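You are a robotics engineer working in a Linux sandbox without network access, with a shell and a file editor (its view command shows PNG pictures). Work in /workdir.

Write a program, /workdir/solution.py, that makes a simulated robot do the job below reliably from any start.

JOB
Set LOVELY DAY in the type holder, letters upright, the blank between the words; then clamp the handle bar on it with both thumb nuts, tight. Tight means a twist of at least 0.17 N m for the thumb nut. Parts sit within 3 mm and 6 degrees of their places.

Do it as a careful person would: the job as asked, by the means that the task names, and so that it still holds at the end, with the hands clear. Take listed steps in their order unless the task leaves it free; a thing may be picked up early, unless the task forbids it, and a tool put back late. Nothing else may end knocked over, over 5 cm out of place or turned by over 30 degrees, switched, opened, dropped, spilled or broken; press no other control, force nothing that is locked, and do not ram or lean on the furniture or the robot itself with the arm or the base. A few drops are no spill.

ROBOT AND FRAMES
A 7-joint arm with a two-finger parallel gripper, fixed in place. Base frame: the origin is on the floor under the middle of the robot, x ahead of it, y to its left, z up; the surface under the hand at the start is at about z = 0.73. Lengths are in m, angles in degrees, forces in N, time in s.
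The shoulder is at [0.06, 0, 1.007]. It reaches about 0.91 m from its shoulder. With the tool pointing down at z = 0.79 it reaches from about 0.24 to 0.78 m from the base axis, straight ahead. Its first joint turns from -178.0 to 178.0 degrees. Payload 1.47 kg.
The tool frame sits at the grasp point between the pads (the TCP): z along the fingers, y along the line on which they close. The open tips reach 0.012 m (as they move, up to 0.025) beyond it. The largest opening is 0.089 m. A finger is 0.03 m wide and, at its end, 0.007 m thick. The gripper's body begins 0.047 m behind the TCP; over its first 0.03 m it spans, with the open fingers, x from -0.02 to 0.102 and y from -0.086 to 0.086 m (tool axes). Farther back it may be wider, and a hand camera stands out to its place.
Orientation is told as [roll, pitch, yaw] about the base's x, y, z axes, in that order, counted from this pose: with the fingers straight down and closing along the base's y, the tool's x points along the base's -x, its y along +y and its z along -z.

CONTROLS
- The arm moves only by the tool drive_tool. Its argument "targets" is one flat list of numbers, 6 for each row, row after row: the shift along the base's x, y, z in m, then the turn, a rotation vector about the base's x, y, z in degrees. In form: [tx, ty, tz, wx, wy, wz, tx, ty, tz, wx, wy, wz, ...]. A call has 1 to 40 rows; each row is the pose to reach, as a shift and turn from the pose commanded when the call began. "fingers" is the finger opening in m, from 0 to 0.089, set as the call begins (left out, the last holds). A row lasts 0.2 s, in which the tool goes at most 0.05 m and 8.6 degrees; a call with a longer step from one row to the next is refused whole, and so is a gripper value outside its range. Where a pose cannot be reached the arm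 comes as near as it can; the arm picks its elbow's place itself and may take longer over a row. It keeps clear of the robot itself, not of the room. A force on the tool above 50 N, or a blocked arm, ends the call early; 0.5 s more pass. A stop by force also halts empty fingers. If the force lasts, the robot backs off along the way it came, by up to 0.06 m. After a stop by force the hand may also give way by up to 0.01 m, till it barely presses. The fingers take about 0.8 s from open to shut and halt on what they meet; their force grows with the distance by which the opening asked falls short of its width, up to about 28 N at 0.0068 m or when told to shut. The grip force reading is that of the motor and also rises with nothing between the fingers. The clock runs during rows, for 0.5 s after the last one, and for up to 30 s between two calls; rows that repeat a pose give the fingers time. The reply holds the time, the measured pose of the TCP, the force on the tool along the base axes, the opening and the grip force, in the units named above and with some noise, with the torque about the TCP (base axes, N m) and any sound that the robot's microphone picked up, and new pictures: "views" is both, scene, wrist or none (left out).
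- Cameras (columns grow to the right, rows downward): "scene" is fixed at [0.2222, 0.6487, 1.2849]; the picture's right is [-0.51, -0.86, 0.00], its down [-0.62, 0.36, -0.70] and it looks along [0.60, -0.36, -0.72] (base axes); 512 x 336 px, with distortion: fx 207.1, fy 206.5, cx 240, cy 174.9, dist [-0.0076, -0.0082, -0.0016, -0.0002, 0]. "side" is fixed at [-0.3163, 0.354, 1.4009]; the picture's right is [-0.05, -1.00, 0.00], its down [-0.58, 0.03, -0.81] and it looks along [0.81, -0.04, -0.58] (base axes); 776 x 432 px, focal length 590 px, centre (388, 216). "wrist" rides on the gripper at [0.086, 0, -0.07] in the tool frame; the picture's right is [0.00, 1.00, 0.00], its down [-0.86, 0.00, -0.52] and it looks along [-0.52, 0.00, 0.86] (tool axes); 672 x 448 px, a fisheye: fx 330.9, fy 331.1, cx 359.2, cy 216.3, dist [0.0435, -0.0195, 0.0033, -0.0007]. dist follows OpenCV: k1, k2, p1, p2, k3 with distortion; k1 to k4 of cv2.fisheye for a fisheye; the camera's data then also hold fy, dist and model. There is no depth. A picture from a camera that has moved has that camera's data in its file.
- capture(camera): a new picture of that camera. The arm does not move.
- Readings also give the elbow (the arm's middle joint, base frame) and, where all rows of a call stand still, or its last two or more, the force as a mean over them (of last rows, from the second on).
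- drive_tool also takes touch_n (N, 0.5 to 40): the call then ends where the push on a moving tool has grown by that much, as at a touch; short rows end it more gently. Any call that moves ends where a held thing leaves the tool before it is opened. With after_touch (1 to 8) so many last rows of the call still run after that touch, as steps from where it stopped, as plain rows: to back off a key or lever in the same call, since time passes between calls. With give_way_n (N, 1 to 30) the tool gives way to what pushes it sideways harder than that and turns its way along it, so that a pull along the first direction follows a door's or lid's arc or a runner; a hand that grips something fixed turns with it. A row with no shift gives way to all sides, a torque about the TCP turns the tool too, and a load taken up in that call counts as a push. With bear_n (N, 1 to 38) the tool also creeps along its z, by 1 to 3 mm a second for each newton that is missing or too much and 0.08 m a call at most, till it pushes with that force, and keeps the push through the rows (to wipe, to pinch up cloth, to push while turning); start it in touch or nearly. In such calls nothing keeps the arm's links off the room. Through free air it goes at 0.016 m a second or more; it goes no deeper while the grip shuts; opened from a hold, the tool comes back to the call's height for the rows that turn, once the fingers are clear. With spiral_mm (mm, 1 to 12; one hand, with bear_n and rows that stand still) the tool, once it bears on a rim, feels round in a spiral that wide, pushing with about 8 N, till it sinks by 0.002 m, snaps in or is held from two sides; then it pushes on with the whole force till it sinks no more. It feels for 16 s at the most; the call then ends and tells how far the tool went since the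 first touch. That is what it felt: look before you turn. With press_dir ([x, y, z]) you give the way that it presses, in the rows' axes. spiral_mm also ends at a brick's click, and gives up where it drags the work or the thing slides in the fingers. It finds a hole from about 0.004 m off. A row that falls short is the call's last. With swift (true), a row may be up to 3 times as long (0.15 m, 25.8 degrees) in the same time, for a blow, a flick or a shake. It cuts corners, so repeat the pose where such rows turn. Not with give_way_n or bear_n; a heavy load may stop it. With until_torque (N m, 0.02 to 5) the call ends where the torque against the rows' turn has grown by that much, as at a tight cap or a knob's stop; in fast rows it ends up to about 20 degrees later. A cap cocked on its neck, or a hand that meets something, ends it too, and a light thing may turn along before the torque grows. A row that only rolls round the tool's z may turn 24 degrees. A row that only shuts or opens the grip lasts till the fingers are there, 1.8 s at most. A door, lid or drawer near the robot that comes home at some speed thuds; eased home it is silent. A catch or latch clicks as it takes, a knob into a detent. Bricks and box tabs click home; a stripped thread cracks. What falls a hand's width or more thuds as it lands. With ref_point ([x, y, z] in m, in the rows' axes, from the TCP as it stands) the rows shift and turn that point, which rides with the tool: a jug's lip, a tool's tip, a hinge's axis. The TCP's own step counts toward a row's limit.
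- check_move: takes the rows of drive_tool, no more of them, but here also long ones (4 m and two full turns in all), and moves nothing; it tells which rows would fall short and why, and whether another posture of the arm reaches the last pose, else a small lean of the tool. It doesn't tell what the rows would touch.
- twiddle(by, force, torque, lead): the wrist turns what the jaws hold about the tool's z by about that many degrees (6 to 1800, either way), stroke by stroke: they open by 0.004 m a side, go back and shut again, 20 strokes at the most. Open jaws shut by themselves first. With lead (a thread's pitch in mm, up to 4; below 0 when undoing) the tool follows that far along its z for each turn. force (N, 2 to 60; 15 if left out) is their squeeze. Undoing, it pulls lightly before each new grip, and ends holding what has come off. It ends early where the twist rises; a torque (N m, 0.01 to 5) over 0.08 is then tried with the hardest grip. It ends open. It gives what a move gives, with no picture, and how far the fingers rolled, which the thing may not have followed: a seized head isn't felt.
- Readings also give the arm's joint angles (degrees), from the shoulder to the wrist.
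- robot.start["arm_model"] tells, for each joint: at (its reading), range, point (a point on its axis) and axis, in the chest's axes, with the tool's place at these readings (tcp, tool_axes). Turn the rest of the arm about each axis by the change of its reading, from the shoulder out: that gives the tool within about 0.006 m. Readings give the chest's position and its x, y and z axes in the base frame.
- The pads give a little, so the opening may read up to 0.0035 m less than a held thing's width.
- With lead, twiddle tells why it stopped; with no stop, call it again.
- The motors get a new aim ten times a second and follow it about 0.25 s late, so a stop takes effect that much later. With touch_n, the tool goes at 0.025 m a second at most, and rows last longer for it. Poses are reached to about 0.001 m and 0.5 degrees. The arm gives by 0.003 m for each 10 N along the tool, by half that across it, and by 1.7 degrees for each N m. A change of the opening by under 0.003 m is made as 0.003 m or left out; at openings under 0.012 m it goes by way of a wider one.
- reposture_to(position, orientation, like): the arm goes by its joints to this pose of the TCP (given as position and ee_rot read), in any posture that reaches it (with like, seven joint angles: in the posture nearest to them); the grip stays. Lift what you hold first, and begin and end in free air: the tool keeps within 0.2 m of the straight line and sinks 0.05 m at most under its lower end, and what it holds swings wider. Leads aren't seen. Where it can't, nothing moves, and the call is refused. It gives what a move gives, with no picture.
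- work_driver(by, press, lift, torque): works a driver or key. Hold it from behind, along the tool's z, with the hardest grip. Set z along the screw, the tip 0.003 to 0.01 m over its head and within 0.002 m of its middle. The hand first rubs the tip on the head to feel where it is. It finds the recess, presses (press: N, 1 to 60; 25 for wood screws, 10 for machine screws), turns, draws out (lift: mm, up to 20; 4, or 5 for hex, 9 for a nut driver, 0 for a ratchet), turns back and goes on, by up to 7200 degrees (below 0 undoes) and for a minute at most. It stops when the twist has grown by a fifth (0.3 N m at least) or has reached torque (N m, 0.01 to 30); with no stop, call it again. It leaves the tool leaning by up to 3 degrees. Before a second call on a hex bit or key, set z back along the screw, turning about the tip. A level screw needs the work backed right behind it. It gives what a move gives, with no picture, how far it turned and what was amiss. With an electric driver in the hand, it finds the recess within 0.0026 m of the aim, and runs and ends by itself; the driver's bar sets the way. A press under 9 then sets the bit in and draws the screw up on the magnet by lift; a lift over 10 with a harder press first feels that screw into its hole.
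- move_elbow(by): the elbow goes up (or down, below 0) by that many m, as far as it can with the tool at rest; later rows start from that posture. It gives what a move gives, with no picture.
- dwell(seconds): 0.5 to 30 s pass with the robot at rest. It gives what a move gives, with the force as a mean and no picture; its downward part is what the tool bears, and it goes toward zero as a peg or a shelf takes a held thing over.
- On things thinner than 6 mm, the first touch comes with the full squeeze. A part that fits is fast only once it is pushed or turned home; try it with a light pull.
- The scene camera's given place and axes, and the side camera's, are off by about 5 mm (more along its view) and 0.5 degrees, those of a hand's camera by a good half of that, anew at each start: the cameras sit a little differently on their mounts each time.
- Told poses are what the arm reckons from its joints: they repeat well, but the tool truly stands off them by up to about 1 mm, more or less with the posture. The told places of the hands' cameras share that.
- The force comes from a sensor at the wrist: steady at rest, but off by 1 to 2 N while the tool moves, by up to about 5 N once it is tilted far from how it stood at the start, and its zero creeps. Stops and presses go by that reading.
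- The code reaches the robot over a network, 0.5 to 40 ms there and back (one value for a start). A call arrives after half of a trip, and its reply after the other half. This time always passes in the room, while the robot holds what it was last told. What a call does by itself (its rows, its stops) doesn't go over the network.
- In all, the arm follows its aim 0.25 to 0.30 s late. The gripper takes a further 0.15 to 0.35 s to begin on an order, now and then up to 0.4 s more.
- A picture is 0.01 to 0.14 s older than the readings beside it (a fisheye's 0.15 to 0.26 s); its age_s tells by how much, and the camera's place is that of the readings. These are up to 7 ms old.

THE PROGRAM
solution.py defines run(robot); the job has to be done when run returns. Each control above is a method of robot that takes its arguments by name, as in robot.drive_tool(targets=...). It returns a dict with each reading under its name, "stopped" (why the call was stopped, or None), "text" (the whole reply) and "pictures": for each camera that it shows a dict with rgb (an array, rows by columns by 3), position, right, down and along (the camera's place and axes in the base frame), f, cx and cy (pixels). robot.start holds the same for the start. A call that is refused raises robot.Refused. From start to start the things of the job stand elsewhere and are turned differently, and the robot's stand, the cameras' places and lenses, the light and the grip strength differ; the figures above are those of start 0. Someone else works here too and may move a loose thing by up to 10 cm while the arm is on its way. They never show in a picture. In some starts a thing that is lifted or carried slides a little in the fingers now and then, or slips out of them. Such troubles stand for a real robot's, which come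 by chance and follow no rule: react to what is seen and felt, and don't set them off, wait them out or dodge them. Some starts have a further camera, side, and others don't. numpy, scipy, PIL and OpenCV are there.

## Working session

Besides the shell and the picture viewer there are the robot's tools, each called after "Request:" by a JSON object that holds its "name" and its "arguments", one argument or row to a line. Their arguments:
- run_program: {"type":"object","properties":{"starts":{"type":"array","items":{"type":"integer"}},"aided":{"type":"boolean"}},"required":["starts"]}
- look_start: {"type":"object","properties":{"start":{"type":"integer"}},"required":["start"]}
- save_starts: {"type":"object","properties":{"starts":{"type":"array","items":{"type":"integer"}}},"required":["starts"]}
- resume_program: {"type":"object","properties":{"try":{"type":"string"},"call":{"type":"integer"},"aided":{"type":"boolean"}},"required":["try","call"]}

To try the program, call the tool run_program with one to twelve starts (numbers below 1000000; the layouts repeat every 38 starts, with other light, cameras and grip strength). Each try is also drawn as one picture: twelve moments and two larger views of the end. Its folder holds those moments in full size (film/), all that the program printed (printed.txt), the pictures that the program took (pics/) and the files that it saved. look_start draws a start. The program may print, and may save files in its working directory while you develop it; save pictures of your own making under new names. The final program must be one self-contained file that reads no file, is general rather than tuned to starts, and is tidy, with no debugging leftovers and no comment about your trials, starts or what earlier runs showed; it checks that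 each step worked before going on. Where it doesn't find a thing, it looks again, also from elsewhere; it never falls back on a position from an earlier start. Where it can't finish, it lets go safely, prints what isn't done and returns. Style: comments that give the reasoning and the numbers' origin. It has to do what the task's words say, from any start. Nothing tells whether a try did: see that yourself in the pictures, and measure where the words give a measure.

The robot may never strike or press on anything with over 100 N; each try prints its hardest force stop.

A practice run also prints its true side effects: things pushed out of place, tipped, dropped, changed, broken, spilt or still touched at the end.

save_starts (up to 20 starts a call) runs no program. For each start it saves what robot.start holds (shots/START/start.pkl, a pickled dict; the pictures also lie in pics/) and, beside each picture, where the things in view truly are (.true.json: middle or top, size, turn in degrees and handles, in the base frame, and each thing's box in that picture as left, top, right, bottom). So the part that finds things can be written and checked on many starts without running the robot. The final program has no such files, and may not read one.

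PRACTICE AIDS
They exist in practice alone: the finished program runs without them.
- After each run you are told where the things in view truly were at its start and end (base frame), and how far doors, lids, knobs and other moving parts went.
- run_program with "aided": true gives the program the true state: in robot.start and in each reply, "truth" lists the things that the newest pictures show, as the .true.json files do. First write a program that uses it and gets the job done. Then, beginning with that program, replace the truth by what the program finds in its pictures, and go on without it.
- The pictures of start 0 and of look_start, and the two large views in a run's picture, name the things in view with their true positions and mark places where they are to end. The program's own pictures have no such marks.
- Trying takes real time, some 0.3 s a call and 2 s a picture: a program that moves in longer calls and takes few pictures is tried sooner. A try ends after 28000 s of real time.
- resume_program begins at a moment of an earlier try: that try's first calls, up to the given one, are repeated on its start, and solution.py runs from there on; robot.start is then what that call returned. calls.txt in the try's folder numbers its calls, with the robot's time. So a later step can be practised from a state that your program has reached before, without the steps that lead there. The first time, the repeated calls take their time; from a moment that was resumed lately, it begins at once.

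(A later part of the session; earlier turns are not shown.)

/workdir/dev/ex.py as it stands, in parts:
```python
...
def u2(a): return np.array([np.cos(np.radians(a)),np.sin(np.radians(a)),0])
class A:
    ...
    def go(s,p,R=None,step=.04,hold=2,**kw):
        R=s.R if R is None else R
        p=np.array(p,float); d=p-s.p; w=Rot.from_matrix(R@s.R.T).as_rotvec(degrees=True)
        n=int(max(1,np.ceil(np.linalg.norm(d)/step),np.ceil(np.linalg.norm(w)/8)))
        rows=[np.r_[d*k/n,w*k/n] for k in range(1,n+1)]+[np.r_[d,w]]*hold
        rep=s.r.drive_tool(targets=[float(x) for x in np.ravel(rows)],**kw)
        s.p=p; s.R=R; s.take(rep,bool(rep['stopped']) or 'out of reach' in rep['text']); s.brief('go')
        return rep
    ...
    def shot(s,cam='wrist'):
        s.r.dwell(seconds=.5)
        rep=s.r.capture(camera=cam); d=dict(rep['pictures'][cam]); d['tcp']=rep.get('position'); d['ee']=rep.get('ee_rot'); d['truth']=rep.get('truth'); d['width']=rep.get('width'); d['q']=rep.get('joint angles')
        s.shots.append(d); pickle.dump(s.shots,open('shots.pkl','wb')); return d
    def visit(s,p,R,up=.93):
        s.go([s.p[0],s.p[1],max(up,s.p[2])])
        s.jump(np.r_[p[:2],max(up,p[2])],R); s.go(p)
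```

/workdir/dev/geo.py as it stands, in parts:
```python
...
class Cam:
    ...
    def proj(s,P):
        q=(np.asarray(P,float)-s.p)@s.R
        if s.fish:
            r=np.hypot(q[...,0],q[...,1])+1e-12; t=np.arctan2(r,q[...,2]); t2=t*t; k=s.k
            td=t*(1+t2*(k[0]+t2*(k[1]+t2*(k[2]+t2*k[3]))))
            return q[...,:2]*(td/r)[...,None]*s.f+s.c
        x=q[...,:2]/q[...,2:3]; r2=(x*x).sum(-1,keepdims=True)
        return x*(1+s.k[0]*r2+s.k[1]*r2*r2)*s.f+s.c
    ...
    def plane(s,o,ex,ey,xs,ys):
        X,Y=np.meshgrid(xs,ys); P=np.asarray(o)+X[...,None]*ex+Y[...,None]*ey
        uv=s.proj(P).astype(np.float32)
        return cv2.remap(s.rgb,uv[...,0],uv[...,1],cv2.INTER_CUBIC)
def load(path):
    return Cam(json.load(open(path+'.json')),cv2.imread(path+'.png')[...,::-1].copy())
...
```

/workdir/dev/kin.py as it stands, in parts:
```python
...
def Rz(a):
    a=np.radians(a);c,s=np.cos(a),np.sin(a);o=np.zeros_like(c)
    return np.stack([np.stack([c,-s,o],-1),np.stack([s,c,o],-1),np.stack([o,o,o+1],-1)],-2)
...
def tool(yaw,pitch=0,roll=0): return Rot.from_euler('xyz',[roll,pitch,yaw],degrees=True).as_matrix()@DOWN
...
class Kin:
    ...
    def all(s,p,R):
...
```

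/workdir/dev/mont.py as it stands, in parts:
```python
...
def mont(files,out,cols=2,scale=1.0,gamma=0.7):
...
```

Request:
{"name": "run_program", "arguments": {
  "starts": [3]
}}

```text
start 3: the program ran to its end; ended at 377 s after 173 calls; force stops 0; side effects: none; picture: runs/006_start3/film.png
truly, at the start (base frame, m): type holder middle [0.418, -0.138, 0.756], turned 129.0 degrees; letter block middle [0.298, 0.15, 0.747], turned 90.0 degrees; letter block middle [0.537, 0.019, 0.747], turned 3.0 degrees; letter block middle [0.347, 0.104, 0.747], turned -103.0 degrees; blank block middle [0.605, 0.212, 0.745], turned -35.0 degrees; letter block middle [0.569, -0.018, 0.747], turned -103.0 degrees; letter block middle [0.612, 0.009, 0.747], turned -15.0 degrees; letter block middle [0.359, 0.054, 0.747], turned 116.0 degrees; letter block middle [0.402, 0.027, 0.747], turned -65.0 degrees; letter block middle [0.633, 0.289, 0.747], turned -16.0 degrees; letter block middle [0.534, 0.311, 0.747], turned -172.0 degrees; handle bar middle [0.624, -0.194, 0.757], turned -94.0 degrees; thumb nut middle [0.54, -0.29, 0.738], turned -38.0 degrees; thumb nut middle [0.456, -0.43, 0.738], turned 159.0 degrees; nut block middle [0.465, -0.337, 0.741], turned -90.0 degrees; light switch rocker middle [0.686, -0.55, 1.143], turned to 7.0 degrees (shut -7.0, open 7.0)
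truly, at the end (base frame, m): type holder middle [0.418, -0.138, 0.756], turned 129.0 degrees; letter block middle [0.298, 0.15, 0.747], turned 90.0 degrees; letter block middle [0.537, 0.019, 0.747], turned 3.0 degrees; letter block middle [0.347, 0.104, 0.747], turned -103.0 degrees; blank block middle [0.605, 0.212, 0.745], turned -35.0 degrees; letter block middle [0.569, -0.018, 0.747], turned -103.0 degrees; letter block middle [0.612, 0.009, 0.747], turned -15.0 degrees; letter block middle [0.359, 0.054, 0.747], turned 116.0 degrees; letter block middle [0.402, 0.027, 0.747], turned -65.0 degrees; letter block middle [0.633, 0.289, 0.747], turned -16.0 degrees; letter block middle [0.534, 0.311, 0.747], turned -172.0 degrees; handle bar middle [0.624, -0.194, 0.757], turned -94.0 degrees; thumb nut middle [0.54, -0.29, 0.738], turned -38.0 degrees; thumb nut middle [0.456, -0.43, 0.738], turned 159.0 degrees; type rest middle [0.465, 0.138, 0.739], turned -90.0 degrees
truly, parts that move: light switch rocker turns from -7 (shut) to 7 (open) degrees: 7 at the start, 7 to 7 on the way, 7 at the end
lies on the row's line, as far along as the tool got"]
RES 45 -90 0.0323 [-0.2, 0.1, 0.4] [-0.02, 0.04, -0.01]
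go 360.1 [0.5197, 0.1506, 1.0] [45.0, 0.1, -89.9] F [-0.05, -0.23, 0.1] M [0.02, 0.04, 0.03] w 0.0301 0.1 q [-18.1, -23.8, 37.5, 150.3, -12.9, 6.5, -55.2]  []
want [0.52 0.15 1.  ] [  26.5651   37.7612 -140.7685] [-21.932  -25.2136  42.8085 150.5838  -2.5451   6.2276  -3.    ]
jump 361.9 [0.5203, 0.1498, 0.9998] [26.3, 37.6, -140.9] F [0.9, -0.5, 0.4] M [0.04, 0.14, 0.03] w 0.0301 0.0 q [-22.1, -25.2, 43.0, 150.5, -1.5, 6.5, -3.9]  []
go 363.7 [0.646, 0.1502, 0.9502] [26.6, 37.9, -140.8] F [1.23, 0.31, -0.26] M [0.01, 0.01, 0.02] w 0.0301 0.0 q [-109.6, -16.6, 122.0, 129.7, -15.3, -2.3, 4.7]  []
go 366.8 [0.6659, 0.1499, 0.9497] [26.6, 37.8, -140.8] F [0.3, 0.2, 0.1] M [-0.02, 0.08, -0.02] w 0.0301 0.0 q [-119.3, -18.2, 131.3, 125.6, -13.0, -1.4, 2.0] stopped in row 13: the force on the tool changed by as much as was asked; the commanded pose now lies on the row's line, as far along as the tool got ["stopped in row 13: the force on the tool changed by as much as was asked; the commanded pose now lies on the row's line, as far along as the tool got"]
RES 45 -150 0.0341 [0.3, 0.2, 0.1] [-0.02, 0.08, -0.02]
go 368.6 [0.5202, 0.1503, 1.0005] [26.6, 37.8, -140.8] F [-0.03, -0.24, 0.13] M [0.05, 0.07, 0.05] w 0.0301 0.0 q [-19.5, -24.3, 39.4, 150.4, -9.5, 6.4, 2.3]  []
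want [0.52 0.15 1.  ] [  0.  45. 180.] [-21.932  -25.2136  42.8085 150.5838  -2.5451   6.2276  27.    ]
jump 369.9 [0.5203, 0.1499, 0.9994] [-0.3, 44.8, 179.5] F [0.8, -0.2, -0.1] M [0.01, 0.08, 0.0] w 0.0301 0.0 q [-21.9, -25.1, 42.7, 150.5, -2.7, 6.3, 27.4]  []
go 371.7 [0.6475, 0.1498, 0.9505] [-0.2, 44.9, 179.7] F [1.21, 0.2, -0.25] M [0.0, 0.05, 0.0] w 0.0301 0.0 q [-110.7, -16.4, 123.0, 129.3, -15.4, -1.9, 34.7]  []
go 375.1 [0.6717, 0.1498, 0.9506] [-0.2, 44.9, 179.7] F [0.1, -0.2, 0.3] M [0.0, 0.08, 0.01] w 0.0301 0.0 q [-122.0, -18.5, 133.9, 124.3, -12.2, -0.8, 31.1] stopped in row 14: the force on the tool changed by as much as was asked; the commanded pose now lies on the row's line, as far along as the tool got ["stopped in row 14: the force on the tool changed by as much as was asked; the commanded pose now lies on the row's line, as far along as the tool got"]
RES 45 -180 0.0283 [0.1, -0.2, 0.3] [0.0, 0.08, 0.01]
go 377.0 [0.5196, 0.1505, 0.9993] [-0.2, 45.0, 179.9] F [-0.33, -0.06, 0.03] M [-0.02, 0.06, -0.02] w 0.0301 0.0 q [-19.5, -24.2, 39.5, 150.6, -9.5, 6.2, 32.3]  []
```

```bash
cd /workdir/runs/006_start3; grep RES printed.txt | cut -c1-200; sed -n 1,12p printed.txt | cut -c1-200
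```

```text
RES 0 -15 0.0571 [-0.3, -0.1, 0.2] [0.02, -0.03, 0.0]
RES 0 -30 0.0555 [-0.2, 0.0, 0.3] [-0.02, -0.02, -0.02]
RES 0 -45 0.0503 [-0.1, -0.3, 0.2] [0.04, 0.01, 0.01]
RES 0 -60 0.0596 [-1.2, -0.2, 0.3] [0.0, -0.06, 0.01]
RES 0 -90 0.066 [-1.1, -0.1, 0.2] [-0.02, -0.07, -0.01]
RES 0 -120 0.0644 [0.1, -0.3, -0.1] [0.04, 0.02, 0.0]
RES 0 -150 0.1002 [0.1, 0.1, -0.1] [-0.02, 0.02, 0.0]
RES 0 -180 0.1082 [0.3, 0.0, -0.3] [0.0, 0.05, 0.0]
RES 0 -210 0.0996 [0.2, -0.2, -0.2] [0.02, 0.04, 0.0]
RES 0 -240 0.064 [0.1, 0.0, 0.1] [0.0, 0.01, 0.0]
RES 0 -270 0.0657 [-0.8, -0.1, 0.2] [-0.02, -0.03, -0.01]
RES 0 -300 0.0599 [-0.2, 0.0, 0.2] [-0.02, 0.02, -0.02]
RES 0 -330 0.0554 [0.1, -0.2, 0.0] [0.03, 0.02, 0.01]
RES 15 -15 0.0338 [0.1, 0.1, -0.3] [-0.03, 0.01, 0.0]
RES 15 -30 0.0323 [-0.2, -0.1, 0.2] [-0.01, -0.01, -0.01]
RES 15 -45 0.0371 [0.2, 0.1, -0.1] [-0.02, 0.04, 0.0]
RES 15 -60 0.0459 [-0.2, -0.4, 0.7] [0.03, 0.04, 0.01]
RES 15 -90 0.0514 [-0.5, -0.2, 0.5] [0.0, -0.03, -0.02]
RES 15 -120 0.0455 [-0.7, -0.2, 0.2] [0.0, -0.03, -0.04]
RES 15 -150 0.0738 [-0.6, -0.5, 0.4] [0.06, -0.06, 0.02]
RES 15 -180 0.0822 [-0.2, 0.2, 0.4] [-0.05, -0.02, -0.03]
RES 15 -210 0.0734 [-0.2, 0.0, 0.0] [-0.03, -0.05, -0.05]
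RES 15 -240 0.0455 [-0.7, -0.5, 0.5] [0.03, 0.0, 0.01]
RES 15 -270 0.0513 [-0.7, -0.4, 0.5] [0.01, -0.05, 0.0]
RES 15 -300 0.0457 [-0.7, -0.2, 0.4] [0.0, -0.04, -0.03]
RES 15 -330 0.032 [-0.6, -0.5, 0.0] [0.03, -0.06, 0.0]
RES 30 -15 0.0298 [0.2, 0.2, 0.3] [-0.03, 0.07, -0.01]
RES 30 -30 0.0328 [0.1, 0.0, 0.0] [-0.04, 0.06, -0.02]
RES 30 -45 0.0346 [-0.7, 0.1, 0.0] [-0.03, 0.05, -0.02]
RES 30 -60 0.0349 [-0.3, 0.1, 0.1] [-0.02, 0.1, -0.02]
RES 30 -90 0.0346 [0.0, 0.1, 0.5] [-0.02, 0.05, -0.02]
RES 30 -120 0.0351 [-0.2, 0.4, 0.2] [-0.03, 0.04, -0.01]
RES 30 -150 0.0446 [-0.2, -0.5, 0.7] [0.05, 0.03, 0.03]
RES 30 -180 0.051 [0.4, 0.2, 0.0] [-0.04, 0.05, -0.02]
RES 30 -210 0.0443 [0.2, -0.1, 0.6] [0.0, 0.08, 0.0]
RES 30 -240 0.0351 [0.1, -0.2, 0.1] [0.02, 0.09, 0.01]
RES 30 -270 0.0345 [0.5, -0.4, -0.3] [0.05, 0.05, 0.03]
RES 30 -300 0.0349 [0.1, 0.3, 0.4] [-0.01, 0.1, 0.01]
RES 30 -330 0.0327 [-0.5, 0.3, 0.2] [-0.02, 0.03, -0.01]
RES 45 -30 0.0342 [0.3, 0.3, 0.1] [-0.01, 0.08, 0.0]
RES 45 -90 0.0323 [-0.2, 0.1, 0.4] [-0.02, 0.04, -0.01]
RES 45 -150 0.0341 [0.3, 0.2, 0.1] [-0.02, 0.08, -0.02]
RES 45 -180 0.0283 [0.1, -0.2, 0.3] [0.0, 0.08, 0.01]
go 1.4 [0.4205, -0.2515, 1.0069] [0.0, -0.1, 0.0] F [-0.36, 0.13, 0.24] M [-0.01, 0.04, 0.0] w 0.0301 0.1 q [-19.6, -7.3, -14.6, 118.1, -1.9, 69.0, 146.7]  []
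want [0.52 0.15 1.  ] [  0.   0. -15.] [  20.1977    1.5762   -2.1753  109.6327    0.0642   68.7923 -147.    ]
jump 7.9 [0.5195, 0.1503, 1.0001] [-0.1, -0.2, -15.0] F [0.1, -0.3, 0.1] M [0.05, 0.02, 0.0] w 0.0301 0.2 q [12.1, 1.4, 6.1, 109.8, -0.4, 68.7, -146.6]  []
go 9.5 [0.6099, 0.1503, 0.9498] [-0.1, -0.2, -15.1] F [0.7, 0.09, 0.09] M [-0.04, 0.07, 0.0] w 0.0301 0.0 q [10.9, 20.0, 5.2, 94.0, -2.2, 66.0, -148.2]  []
go 13.7 [0.6429, 0.1501, 0.9502] [-0.1, -0.2, -15.1] F [-0.3, -0.1, 0.2] M [0.02, -0.03, 0.0] w 0.0301 0.1 q [10.6, 26.6, 5.1, 84.3, -2.7, 69.1, -148.8] stopped in row 18: the force on the tool change
RES 0 -15 0.0571 [-0.3, -0.1, 0.2] [0.02, -0.03, 0.0]
go 15.4 [0.52, 0.1499, 0.9997] [-0.1, -0.2, -15.1] F [-0.44, 0.15, 0.2] M [-0.01, 0.01, 0.0] w 0.0301 0.0 q [10.9, 1.5, 7.3, 109.8, -0.4, 68.6, -146.5]  []
want [0.52 0.15 1.  ] [  0.   0. -30.] [  20.1977    1.5762   -2.1753  109.6327    0.0642   68.7923 -132.    ]
jump 16.5 [0.5199, 0.15, 0.9998] [-0.1, -0.2, -29.8] F [0.3, 0.3, 0.7] M [-0.04, 0.04, 0.0] w 0.0301 0.1 q [11.0, 1.5, 7.2, 109.7, -0.5, 68.7, -131.8]  []
go 18.1 [0.6122, 0.1499, 0.9497] [0.0, -0.1, -29.8] F [0.5, 0.06, 0.08] M [0.0, -0.02, 0.0] w 0.0301 0.1 q [9.9, 20.5, 6.3, 93.3, -2.5, 66.3, -133.4]  []
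go 22.4 [0.6445, 0.1499, 0.9502] [0.0, -0.1, -29.8] F [-0.2, 0.0, 0.3] M [-0.02, -0.02, -0.02] w 0.0301 0.1 q [9.7, 26.9, 6.1, 83.7, -3.1, 69.4, -133.9] stopped in row 19: the force on the tool change
RES 0 -30 0.0555 [-0.2, 0.0, 0.3] [-0.02, -0.02, -0.02]
```

```bash
cd /workdir; cat > solution.py <<'E'
import sys; sys.path.insert(0,'/workdir/dev')
from ex import *
def run(robot):
    a=A(robot); T=json.load(open('/workdir/shots/20/all.json'))
    a.go(a.p+[-.05,0,0],fingers=0.085)
    def over(c,yaw,h,back=.02,pitch=0):
        R=tool(yaw,pitch); cam=np.array([c[0],c[1],h])-u2(yaw)*back
        p=cam-R@[.086,0,-.07]
        try: a.visit(p,R,.88); a.shot()
        except Exception as e: print('fail',e)
    for x in T:
        c=x['centre']
        if x['name']=='letter block' or x['name']=='blank block':
            over(c,-40 if c[1]>-.05 else -60,.885)
    for x in T:
        c=x['centre']
        if x['name']=='thumb nut':
            over(c,-90,.87); over(c,-90,.87,.12)
        if x['name']=='type holder':
            for y in(-40,-97,-187,-277): over(c,y,.90,.05)
            for sg in (1,-1):
                e=np.array(c)+sg*u2(x['yaw'])*.1
                over(e,-40,.89,.01); over(e,-187,.89,.1)
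        if x['name']=='handle bar':
            for sg in (1,-1):
                e=np.array(c)+sg*u2(x['yaw'])*.1
                over(e,-40,.90,.02); over(e,-180,.9,.06); over(e,-89,.9,0)
E
```

```text
(no output)
```

Request:
{"name": "run_program", "arguments": {
  "starts": [20],
  "aided": true
}}

```text
start 20: the program ran to its end; ended at 177 s after 141 calls; force stops 4, the hardest at 133 N; side effects: none; picture: runs/007_start20/film.png
truly, at the start (base frame, m): type holder middle [0.439, -0.14, 0.756], turned -97.0 degrees; letter block middle [0.311, -0.003, 0.747], turned 64.0 degrees; letter block middle [0.638, -0.016, 0.747], turned 124.0 degrees; letter block middle [0.337, 0.201, 0.747], turned -17.0 degrees; blank block middle [0.599, -0.102, 0.745], turned -23.0 degrees; letter block middle [0.296, -0.046, 0.747], turned 160.0 degrees; letter block middle [0.368, 0.018, 0.747], turned 30.0 degrees; letter block middle [0.636, 0.138, 0.747], turned 158.0 degrees; letter block middle [0.539, 0.266, 0.747], turned 174.0 degrees; letter block middle [0.366, -0.075, 0.747], turned 164.0 degrees; letter block middle [0.6, 0.075, 0.738], turned -8.0 degrees; handle bar middle [0.548, -0.104, 0.757], turned -89.0 degrees; thumb nut middle [0.309, -0.174, 0.738], turned 60.0 degrees; thumb nut middle [0.467, -0.387, 0.75], turned -37.0 degrees; type rest middle [0.465, 0.138, 0.739], turned -90.0 degrees
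truly, at the end (base frame, m): type holder middle [0.439, -0.14, 0.756], turned -97.0 degrees; letter block middle [0.311, -0.003, 0.747], turned 64.0 degrees; letter block middle [0.638, -0.016, 0.747], turned 124.0 degrees; letter block middle [0.337, 0.201, 0.747], turned -17.0 degrees; blank block middle [0.599, -0.102, 0.745], turned -23.0 degrees; letter block middle [0.296, -0.046, 0.747], turned 160.0 degrees; letter block middle [0.368, 0.018, 0.747], turned 30.0 degrees; letter block middle [0.636, 0.138, 0.747], turned 158.0 degrees; letter block middle [0.539, 0.266, 0.747], turned 174.0 degrees; letter block middle [0.366, -0.075, 0.747], turned 164.0 degrees; letter block middle [0.6, 0.075, 0.738], turned -8.0 degrees; handle bar middle [0.548, -0.104, 0.757], turned -89.0 degrees; thumb nut middle [0.309, -0.174, 0.738], turned 60.0 degrees; thumb nut middle [0.467, -0.387, 0.75], turned -37.0 degrees; nut block middle [0.478, -0.381, 0.741], turned -114.0 degrees
0, 0.0, 0.1] M [0.02, -0.02, 0.01] w 0.0849 0.0 q [-41.7, -16.7, -2.1, 149.6, -0.7, 47.1, -133.3]  ['stops so far: 4, the hardest at 133 N']
go 158.6 [0.3091, -0.2401, 0.8] [0.1, 0.0, -89.9] F [0.07, -0.5, 0.04] M [0.02, 0.03, 0.0] w 0.0849 0.0 q [-40.8, -4.4, -3.2, 154.1, -0.4, 30.3, -133.8]  ['stops so far: 4, the hardest at 133 N']
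go 160.9 [0.3089, -0.2396, 0.8804] [0.1, 0.0, -89.9] F [-0.36, 0.11, 0.63] M [0.02, 0.0, 0.0] w 0.0849 0.0 q [-40.3, -16.9, -3.7, 149.6, -1.4, 47.2, -133.0]  ['stops so far: 4, the hardest at 133 N']
want [ 0.309 -0.14   0.88 ] [  0.   0. -90.] [ -29.6292  -30.4558    0.2934  160.2162    0.1935   50.2393 -119.5   ]
jump 162.0 [0.3092, -0.1398, 0.8796] [0.0, -0.2, -89.9] F [-0.2, -0.3, 0.2] M [0.06, -0.05, 0.01] w 0.0849 0.0 q [-27.8, -30.5, -1.5, 160.3, -1.1, 50.0, -118.5]  ['stops so far: 4, the hardest at 133 N']
go 163.3 [0.309, -0.1403, 0.8004] [0.1, 0.0, -89.9] F [0.43, -0.44, -0.24] M [0.04, -0.02, 0.01] w 0.0849 0.2 q [-27.0, -16.1, -2.7, 165.6, -1.4, 30.4, -118.5]  ['stops so far: 4, the hardest at 133 N']
go 165.7 [0.3095, -0.1399, 0.8801] [0.1, 0.0, -89.9] F [-0.66, 0.03, 0.93] M [0.06, -0.05, 0.0] w 0.0849 0.0 q [-26.4, -30.5, -3.0, 160.2, -1.9, 50.2, -117.9]  ['stops so far: 4, the hardest at 133 N']
want [ 0.467 -0.453  0.88 ] [  0.   0. -90.] [ -48.1957   31.3574    0.1698   88.4737   -0.1019   60.169  -138.    ]
jump 168.7 [0.4669, -0.4523, 0.8795] [-0.1, -0.1, -89.8] F [0.2, 0.1, 0.3] M [-0.01, 0.02, 0.01] w 0.0849 0.1 q [-48.2, 31.2, 0.3, 88.8, -0.3, 59.9, -138.0]  ['stops so far: 4, the hardest at 133 N']
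go 170.8 [0.4673, -0.4534, 0.7999] [0.0, -0.2, -89.8] F [0.03, -0.34, 0.09] M [0.03, -0.03, 0.01] w 0.0849 0.1 q [-48.4, 37.7, 0.4, 92.2, -0.5, 50.0, -137.9]  ['stops so far: 4, the hardest at 133 N']
go 173.3 [0.4672, -0.4532, 0.8808] [0.0, -0.2, -89.8] F [-0.35, 0.19, 0.56] M [0.03, 0.0, 0.01] w 0.0849 0.0 q [-48.6, 31.3, 0.7, 88.5, -0.6, 60.2, -137.9]  ['stops so far: 4, the hardest at 133 N']
want [ 0.467 -0.353  0.88 ] [  0.   0. -90.] [ -40.7184   18.2462   -0.2382  108.3726    0.0929   53.3814 -131.    ]
jump 174.6 [0.4668, -0.3524, 0.8804] [0.0, -0.2, -89.8] F [-0.6, -0.1, 0.3] M [0.03, -0.09, 0.01] w 0.0849 0.0 q [-43.2, 18.1, 2.6, 108.6, -1.2, 53.2, -130.2]  ['stops so far: 4, the hardest at 133 N']
go 175.9 [0.467, -0.3527, 0.8004] [-0.1, -0.1, -89.8] F [0.18, -0.35, -0.17] M [0.02, 0.0, 0.01] w 0.0849 0.0 q [-40.6, 25.7, -0.3, 112.0, 0.0, 42.3, -131.0]  ['stops so far: 4, the hardest at 133 N']
```

```bash
cd /workdir/runs/007_start20; grep -n -B2 -E "stopped|fail" printed.txt | cut -c1-260 | head -30; cd /workdir; cat > dev/t7.py <<'E'
import sys,itertools; sys.path.insert(0,'/workdir/dev')
from geo import *; from kin import *; from mont import mont
S=pickle.load(open('runs/007_start20/shots.pkl','rb'))
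print(len(S))
mont([s['rgb'][...,::-1] for s in S],'pics/a.png',6,.47)
E
python3 dev/t7.py
```

```text
6-go 8.6 [0.3616, -0.0456, 0.8806] [0.1, -0.1, -40.2] F [-0.46, 0.02, 0.43] M [-0.06, -0.02, 0.0] w 0.0849 0.1 q [-6.8, -26.0, -1.8, 157.0, -1.1, 48.9, -147.6]  []
7-want [ 0.6886 -0.0584  0.88  ] [  0.   0. -40.] [  -4.9397   36.049    -0.5057   80.922     0.3339   63.0304 -145.5   ]
8:jump 10.7 [0.6401, -0.0607, 0.9015] [-0.2, 0.6, -39.7] F [0.2, 0.1, -0.2] M [-0.02, 0.04, 0.0] w 0.0849 0.1 q [-5.0, 25.5, -1.2, 93.8, 0.8, 61.4, -146.8] the force on the tool passed its limit at 125 N (the readings are from after the stop); the commanded po
--
15-want [ 0.632  -0.1592  0.88  ] [  0.   0. -60.] [ -15.6644   28.3425    0.1403   93.2155   -0.0782   58.442  -135.5   ]
16-jump 21.7 [0.6275, -0.1565, 0.8784] [1.4, -1.5, -57.5] F [-17.2, 9.1, 2.1] M [-0.49, -1.32, 1.36] w 0.0843 0.0 q [-16.4, 26.1, 1.1, 97.4, -0.6, 54.4, -137.5]  ['stops so far: 1, the hardest at 125 N']
17:go 22.6 [0.6308, -0.1625, 0.8697] [4.0, -3.3, -57.0] F [-0.6, -0.1, 0.2] M [0.01, -0.03, 0.0] w 0.0849 0.0 q [-17.6, 25.6, 1.6, 100.7, 0.2, 48.7, -139.4] stopped in row 3: the force on the tool passed its limit at 50 N (the readings are from after the stop)
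--
26-go 35.3 [0.4185, -0.0243, 0.8801] [0.0, 0.1, -40.0] F [-0.48, -0.13, 0.6] M [0.05, 0.0, -0.01] w 0.0849 0.2 q [-4.4, -14.0, 0.5, 147.0, 0.3, 47.0, -144.1]  ['stops so far: 2, the hardest at 125 N']
27-want [0.6866 0.0956 0.88  ] [  0.   0. -40.] [   9.0075   36.6107   -0.4608   80.0041    0.3073   63.3864 -131.5   ]
28:jump 37.2 [0.6403, 0.0639, 0.8945] [-0.3, 0.8, -39.4] F [-2.3, 0.2, 0.4] M [0.0, -0.17, 0.15] w 0.0849 0.2 q [5.0, 26.1, 1.4, 93.9, -0.3, 60.7, -134.1] the force on the tool passed its limit at 95 N (the readings are from after the stop); the commanded pose
--
38-go 54.4 [0.3995, -0.1319, 0.8801] [0.1, 0.0, -60.0] F [-0.51, 0.18, 0.51] M [-0.05, -0.05, 0.0] w 0.0849 0.2 q [-22.6, -13.1, 1.3, 146.2, 0.5, 46.9, -141.6]  ['stops so far: 3, the hardest at 125 N']
39-want [0.6506 0.0326 0.88  ] [  0.   0. -40.] [   3.5312   27.9044   -0.4525   93.8979    0.2492   58.1987 -137.    ]
40:jump 56.2 [0.6388, 0.0165, 0.8827] [-0.3, 0.4, -41.2] F [0.0, -0.2, 0.3] M [0.0, -0.01, 0.0] w 0.0849 0.0 q [0.7, 25.8, 1.1, 96.6, -0.5, 58.2, -136.9] the force on the tool passed its limit at 133 N (the readings are from after the stop); the commanded pose
28
```

View /workdir/pics/a.png

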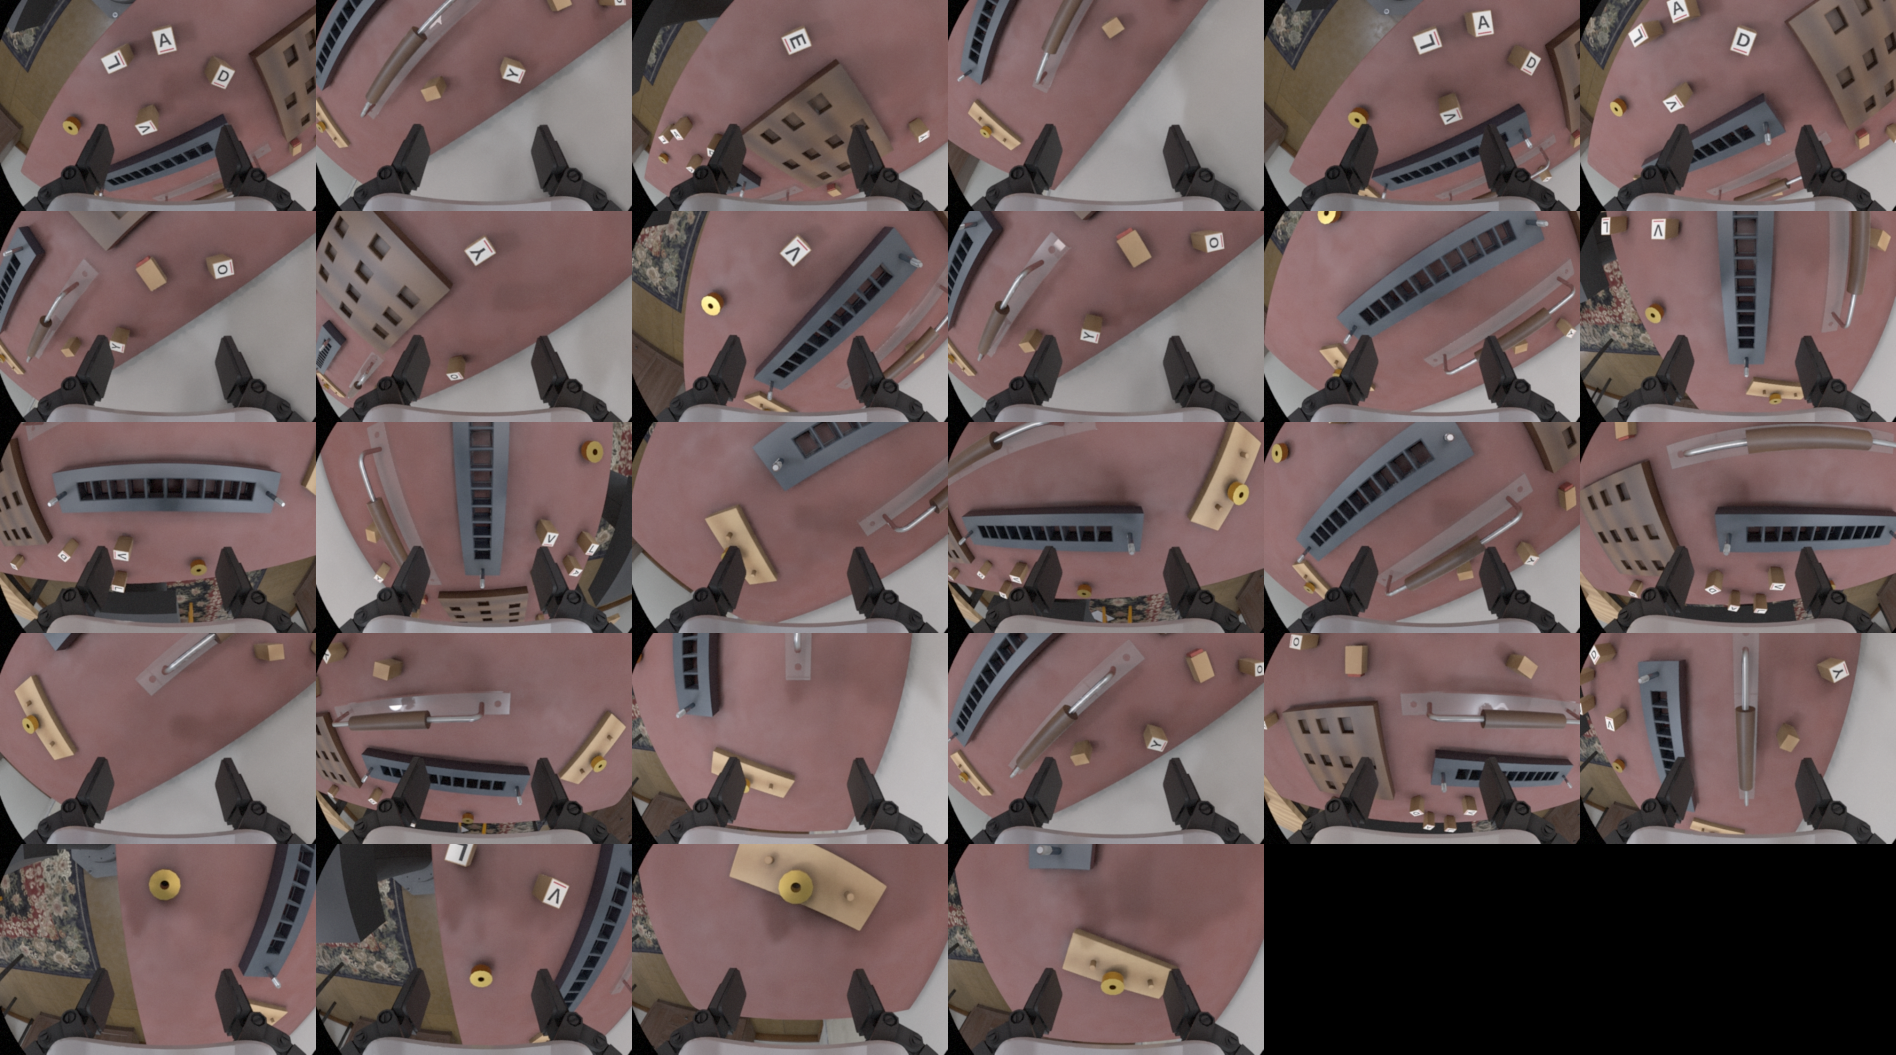

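```bash
cd /workdir; cat > dev/t8.py <<'E'
import sys,itertools; sys.path.insert(0,'/workdir/dev')
from geo import *; from kin import *; from mont import mont
S=pickle.load(open('runs/007_start20/shots.pkl','rb')); C=[Cam(s) for s in S]
T=json.load(open('shots/20/all.json'))
u2=lambda a:np.array([np.cos(np.radians(a)),np.sin(np.radians(a)),0])
ims=[]
g=np.arange(-160,160)*.0001
for t in T:
    if t['name'] in('letter block','blank block') and t['tilt']==0:
        o=np.r_[t['centre'][:2],.7635 if t['name'][0]=='l' else .76]
        ok=[c for c in C if 20<c.proj(o)[1]<260 and 50<c.proj(o)[0]<620]
        c=min(ok,key=lambda c:np.linalg.norm(c.p-o)**2/(c.p-o)[2])
        ims.append(c.plane(o,u2(t['yaw']),u2(t['yaw']+90),g,-g)[...,::-1])
def crop(i,P,h=40):
    u,v=C[i].proj(P).astype(int); im=cv2.copyMakeBorder(C[i].rgb,100,100,100,100,0)[v+100-h:v+100+h,u+100-h:u+100+h,::-1]
    return cv2.resize(im,(320,320),interpolation=cv2.INTER_CUBIC)
for i in(24,25,8,12): ims.append(crop(i,[.309,-.174,.74]))
for i in(26,27,15,18): ims.append(crop(i,[.467,-.387,.75]))
for i in(6,9,16,21,22,2): ims.append(crop(i,[.6,.075,.738]))
ims.append(crop(19,[.599,-.102,.745]))
mont(ims,'pics/a.png',6,.95,1)
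E
python3 dev/t8.py
```

```text
(no output)
```

View /workdir/pics/a.png

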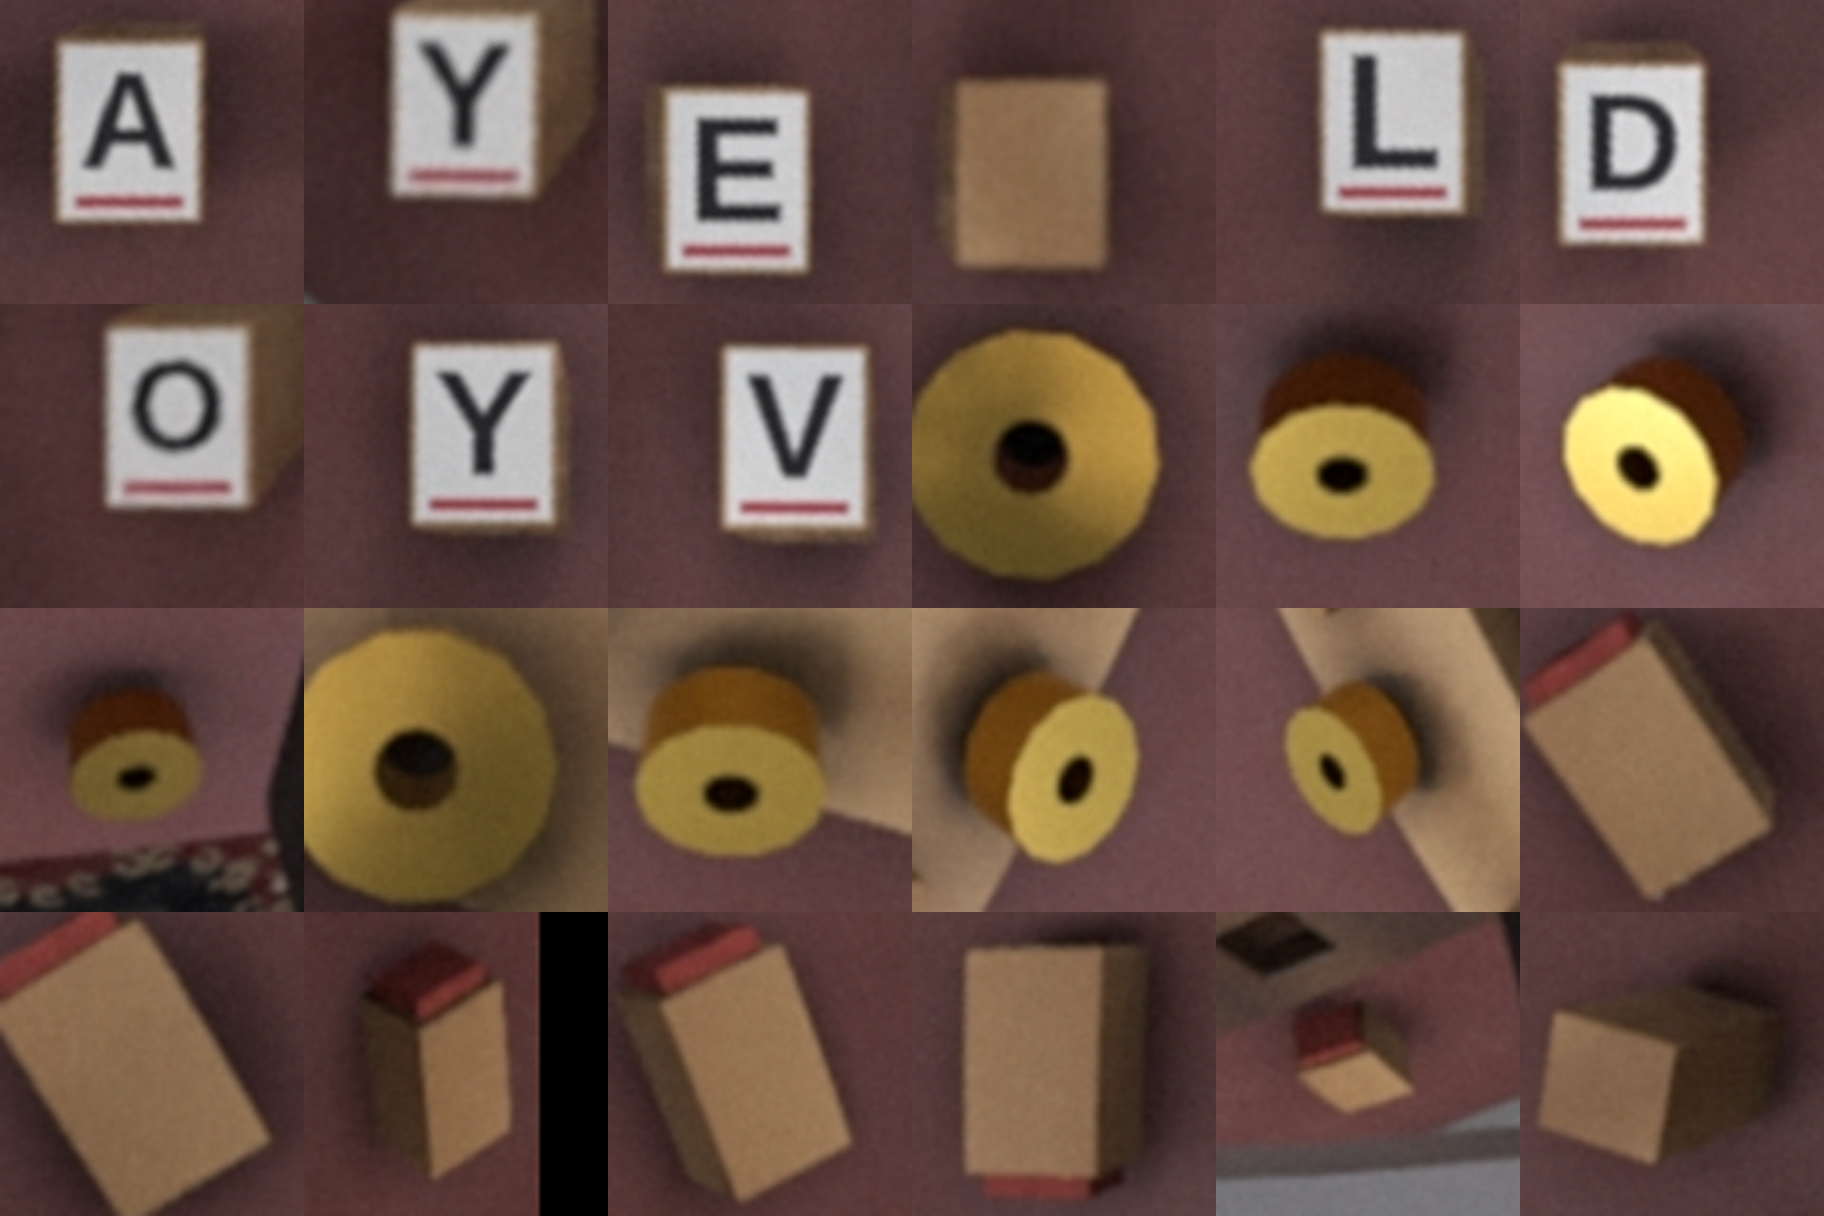

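```bash
cd /workdir
cat > dev/lab.py <<'E'
import numpy as np, cv2
from scipy.optimize import least_squares
from geo import *
from kin import *
MM=1e-3
def arc(cx,cy,rx,ry,a0,a1): 
    a=np.radians(np.linspace(a0,a1,16)); return list(zip(cx+rx*np.cos(a),cy+ry*np.sin(a)))
STROKES={'L':(12,2.3,[[(-2.9,9),(-2.9,-4.05),(3.7,-4.05)]]),
 'E':(10.7,1.9,[[(3.5,5.45),(-3.1,5.45),(-3.1,-3.45),(3.7,-3.45)],[(-3.1,1.1),(3.2,1.1)]]),
 'V':(10.7,2.1,[[(-4.4,7.4),(0,-4),(4.4,7.4)]]),
 'Y':(10.7,2.1,[[(-4.3,7.4),(0,.6),(4.3,7.4)],[(0,.6),(0,-6)]]),
 'A':(10.1,2.0,[[(-4.3,-5),(0,5.8),(4.3,-5)],[(-2.3,-.7),(2.3,-.7)]]),
 'D':(10,1.9,[[(-.2,5.15),(-3.1,5.15),(-3.1,-3.15)]+arc(-.2,1,3.9,4.15,-90,90)]),
 'O':(9.6,1.8,[arc(0,1,3.7,3.9,0,360)])}
def art(letter):
    k=10; im=np.zeros((26*k+1,26*k+1),np.uint8); px=lambda p:np.int32(np.round((np.array(p)+13)*k))
    h,w,lines=STROKES[letter]
    cv2.polylines(im,[px(l) for l in lines],False,255,int(w*k)); y=np.arange(len(im))/k-13
    im[abs(y-1)>h/2]=0
    cv2.rectangle(im,px((-5.6,-7.9)),px((5.6,-6.9)),255,-1)
    out=np.full(im.shape,.25,np.float32); out[np.ix_(abs(y)<9.5,abs(y)<7.5)]=1; out[im>0]=.2
    return cv2.GaussianBlur(out,(0,0),.45*k)
ART={l:art(l) for l in STROKES}
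def grid(hx,hy,st):
    X,Y=np.meshgrid(np.arange(-hx,hx+1e-9,st),np.arange(-hy,hy+1e-9,st)); return np.c_[X.ravel(),Y.ravel(),0*X.ravel()]
G=grid(8.4,10.2,.6)
TPL={l:ART[l][np.int32(np.round((G[:,1]+13)*10)),np.int32(np.round((G[:,0]+13)*10))] for l in ART}
def unit(v): v=v-v.mean(-1,keepdims=True); return v/(np.linalg.norm(v,axis=-1,keepdims=True)+1e-9)
TPL={l:unit(v) for l,v in TPL.items()}
from scipy.ndimage import map_coordinates
def samp(im,uv): return map_coordinates(im,[uv[...,1],uv[...,0]],order=1,mode='nearest')
def fit_label(c,p,yaw,letter):
    im=c.rgb[...,1:].mean(2)
    f=lambda x:unit(samp(im,c.proj(p+np.r_[x[:2],0]*MM+(G*MM*(1+x[3]*.1))@Rz(yaw+x[2]*5).T)))-TPL[letter]
    r=least_squares(lambda x:f(x-10),np.full(4,10.),diff_step=.01,max_nfev=20); x=r.x-10
    return p+np.r_[x[:2],0]*MM,yaw+x[2]*5,1+x[3]*.1,1-r.cost
E
cat > dev/t9.py <<'E'
import sys,itertools,copy; sys.path.insert(0,'/workdir/dev')
from lab import *; from mont import mont
np.set_printoptions(precision=3,suppress=True,linewidth=170)
S=pickle.load(open('runs/007_start20/shots.pkl','rb')); C=[Cam(s) for s in S]
T=[t for t in json.load(open('shots/20/all.json')) if t['name']=='letter block' and t['tilt']==0]
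let='AYELDOYV'
obs=[]
def corr(c,d):
    c=copy.copy(c); c.p=c.p+c.R@d[:3]*MM; c.R=c.R@Rot.from_rotvec(d[3:6],degrees=True).as_matrix(); c.f=c.f*(1+d[6]/100); c.c=c.c+d[7:9]; return c
d=np.zeros(9); P=np.array([t['centre'][:2]+[.7635] for t in T])
for it in range(2):
  obs=[]
  for i,c in enumerate(C):
    c=corr(c,d)
    for j,t in enumerate(T):
        o=P[j]; uv=c.proj(o)
        if not(20<uv[1]<400 and 30<uv[0]<640) or np.linalg.norm(o-c.p)>.26: continue
        im=c.rgb[...,1:].mean(2); off=grid(10,10,1)*MM
        sc=unit(samp(im,c.proj(o+off[:,None]+(G*MM)@Rz(t['yaw']).T)))@TPL[let[j]]
        p,yaw,s,q=fit_label(c,o+off[sc.argmax()],t['yaw'],let[j])
        if q>.8: obs.append((i,j,c.proj(p))); 
        if it==1 and q>.8 and i<8: print(i,let[j],'%.2f %.3f %.1f'%(q,s,yaw-t['yaw']))
  for nfree in (9,6):
    def res(x):
        dd=np.r_[x[:nfree],np.zeros(9-nfree)]; Q=np.c_[x[nfree:].reshape(-1,2)*MM,np.full(len(T),.7635)]; cs=[corr(c,dd) for c in C]
        return np.concatenate([cs[i].proj(Q[j])-uv for i,j,uv in obs])
    r=least_squares(res,np.r_[np.zeros(nfree),P[:,:2].ravel()/MM],loss='soft_l1',f_scale=.5)
    d=np.r_[r.x[:nfree],np.zeros(9-nfree)]; P[:,:2]=r.x[nfree:].reshape(-1,2)*MM
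    print(len(obs),d,'rms',r.fun.std(),(P[:,:2]-[t['centre'][:2] for t in T]).ravel()*1e3)
print([(o[0],np.round(e,1).tolist()) for o,e in zip(obs,r.fun.reshape(-1,2))])
C=[corr(c,d) for c in C]; pickle.dump(C,open('dev/c20.pkl','wb'))
ims=[]
g=np.arange(-130,131)*.0001
for l in 'LOVEYDA':
    acc=[]
    for i,j,uv in obs:
        if let[j]==l and np.linalg.norm(C[i].p-P[j])<.17:
            p,yaw,s,q=fit_label(C[i],P[j],T[j]['yaw'],l); R=Rz(yaw); acc.append(C[i].plane(p,R[:,0],R[:,1],g,-g))
    a=np.mean(acc,0).astype(np.uint8)[...,::-1].copy(); b=(ART[l][::-1]>.6).astype(np.uint8)
    cv2.drawContours(a,cv2.findContours(b,cv2.RETR_LIST,cv2.CHAIN_APPROX_NONE)[0],-1,(0,255,0),1); ims.append(a)
mont(ims,'pics/a.png',7,1,1)
E
python3 dev/t9.py
```

```text
37 [ 3.155  1.801 -2.08   0.047 -0.295 -0.14  -0.035 -2.741 -0.518] rms 0.17648671288559828 [-0.156  0.703 -0.846  0.056 -0.356 -0.086 -0.578 -0.199 -0.726 -0.205 -0.237 -0.298 -0.244  0.042 -0.627  0.162]
37 [ 3.401  1.716 -2.165 -0.07   0.112 -0.135  0.     0.     0.   ] rms 0.1949301022435593 [-0.18   0.776 -0.847  0.1   -0.333 -0.013 -0.552 -0.151 -0.717 -0.132 -0.314 -0.264 -0.216  0.093 -0.609  0.211]
0 A 0.96 1.013 -0.0
0 L 0.99 1.012 0.2
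0 D 0.98 1.018 0.3
0 V 0.98 1.010 -0.2
1 Y 0.98 1.013 -0.5
2 A 0.91 0.990 -0.4
2 E 0.98 1.019 0.2
2 Y 0.92 0.986 0.2
4 A 0.97 1.010 -0.1
4 L 0.99 1.009 0.2
4 D 0.98 1.014 0.2
4 V 0.97 1.011 -0.1
5 L 0.99 1.010 0.3
5 D 0.98 1.016 0.3
5 V 0.98 1.011 -0.0
6 Y 0.91 0.995 0.3
6 O 0.97 1.021 0.3
7 O 0.93 1.015 0.1
7 Y 0.98 1.009 0.2
36 [ 3.166  1.758 -2.179  0.034 -0.253 -0.141  0.018 -2.482 -0.533] rms 0.1743705851580201 [-0.173  0.713 -0.846  0.059 -0.37  -0.074 -0.585 -0.199 -0.741 -0.178 -0.252 -0.291 -0.257  0.049 -0.629  0.167]
36 [ 3.379  1.728 -2.161 -0.067  0.12  -0.141  0.     0.     0.   ] rms 0.18795890282475336 [-0.185  0.76  -0.845  0.104 -0.334 -0.027 -0.552 -0.172 -0.718 -0.109 -0.32  -0.265 -0.22   0.087 -0.612  0.201]
[(0, [-0.1, 0.0]), (0, [0.0, 0.1]), (0, [-0.3, 0.1]), (0, [-0.0, 0.0]), (1, [-0.3, 0.0]), (2, [0.4, -0.0]), (2, [0.0, 0.0]), (2, [-0.1, 0.3]), (4, [0.0, -0.1]), (4, [-0.2, 0.1]), (4, [0.1, 0.2]), (4, [-0.1, 0.4]), (5, [0.1, -0.1]), (5, [0.2, -0.2]), (5, [0.2, 0.0]), (6, [-0.2, 0.0]), (6, [-0.4, 0.1]), (7, [0.4, -0.1]), (7, [0.1, -0.1]), (8, [0.2, -0.4]), (9, [0.2, 0.1]), (9, [0.1, -0.1]), (11, [-0.2, -0.3]), (11, [-0.2, -0.3]), (12, [0.2, 0.1]), (12, [0.0, 0.1]), (12, [0.1, 0.1]), (13, [-0.2, -0.0]), (13, [-0.2, -0.1]), (16, [-0.1, -0.2]), (17, [0.1, 0.2]), (17, [0.3, 0.2]), (21, [0.0, 0.1]), (23, [0.1, -0.2]), (23, [0.1, -0.0]), (25, [-0.3, 0.2])]
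```

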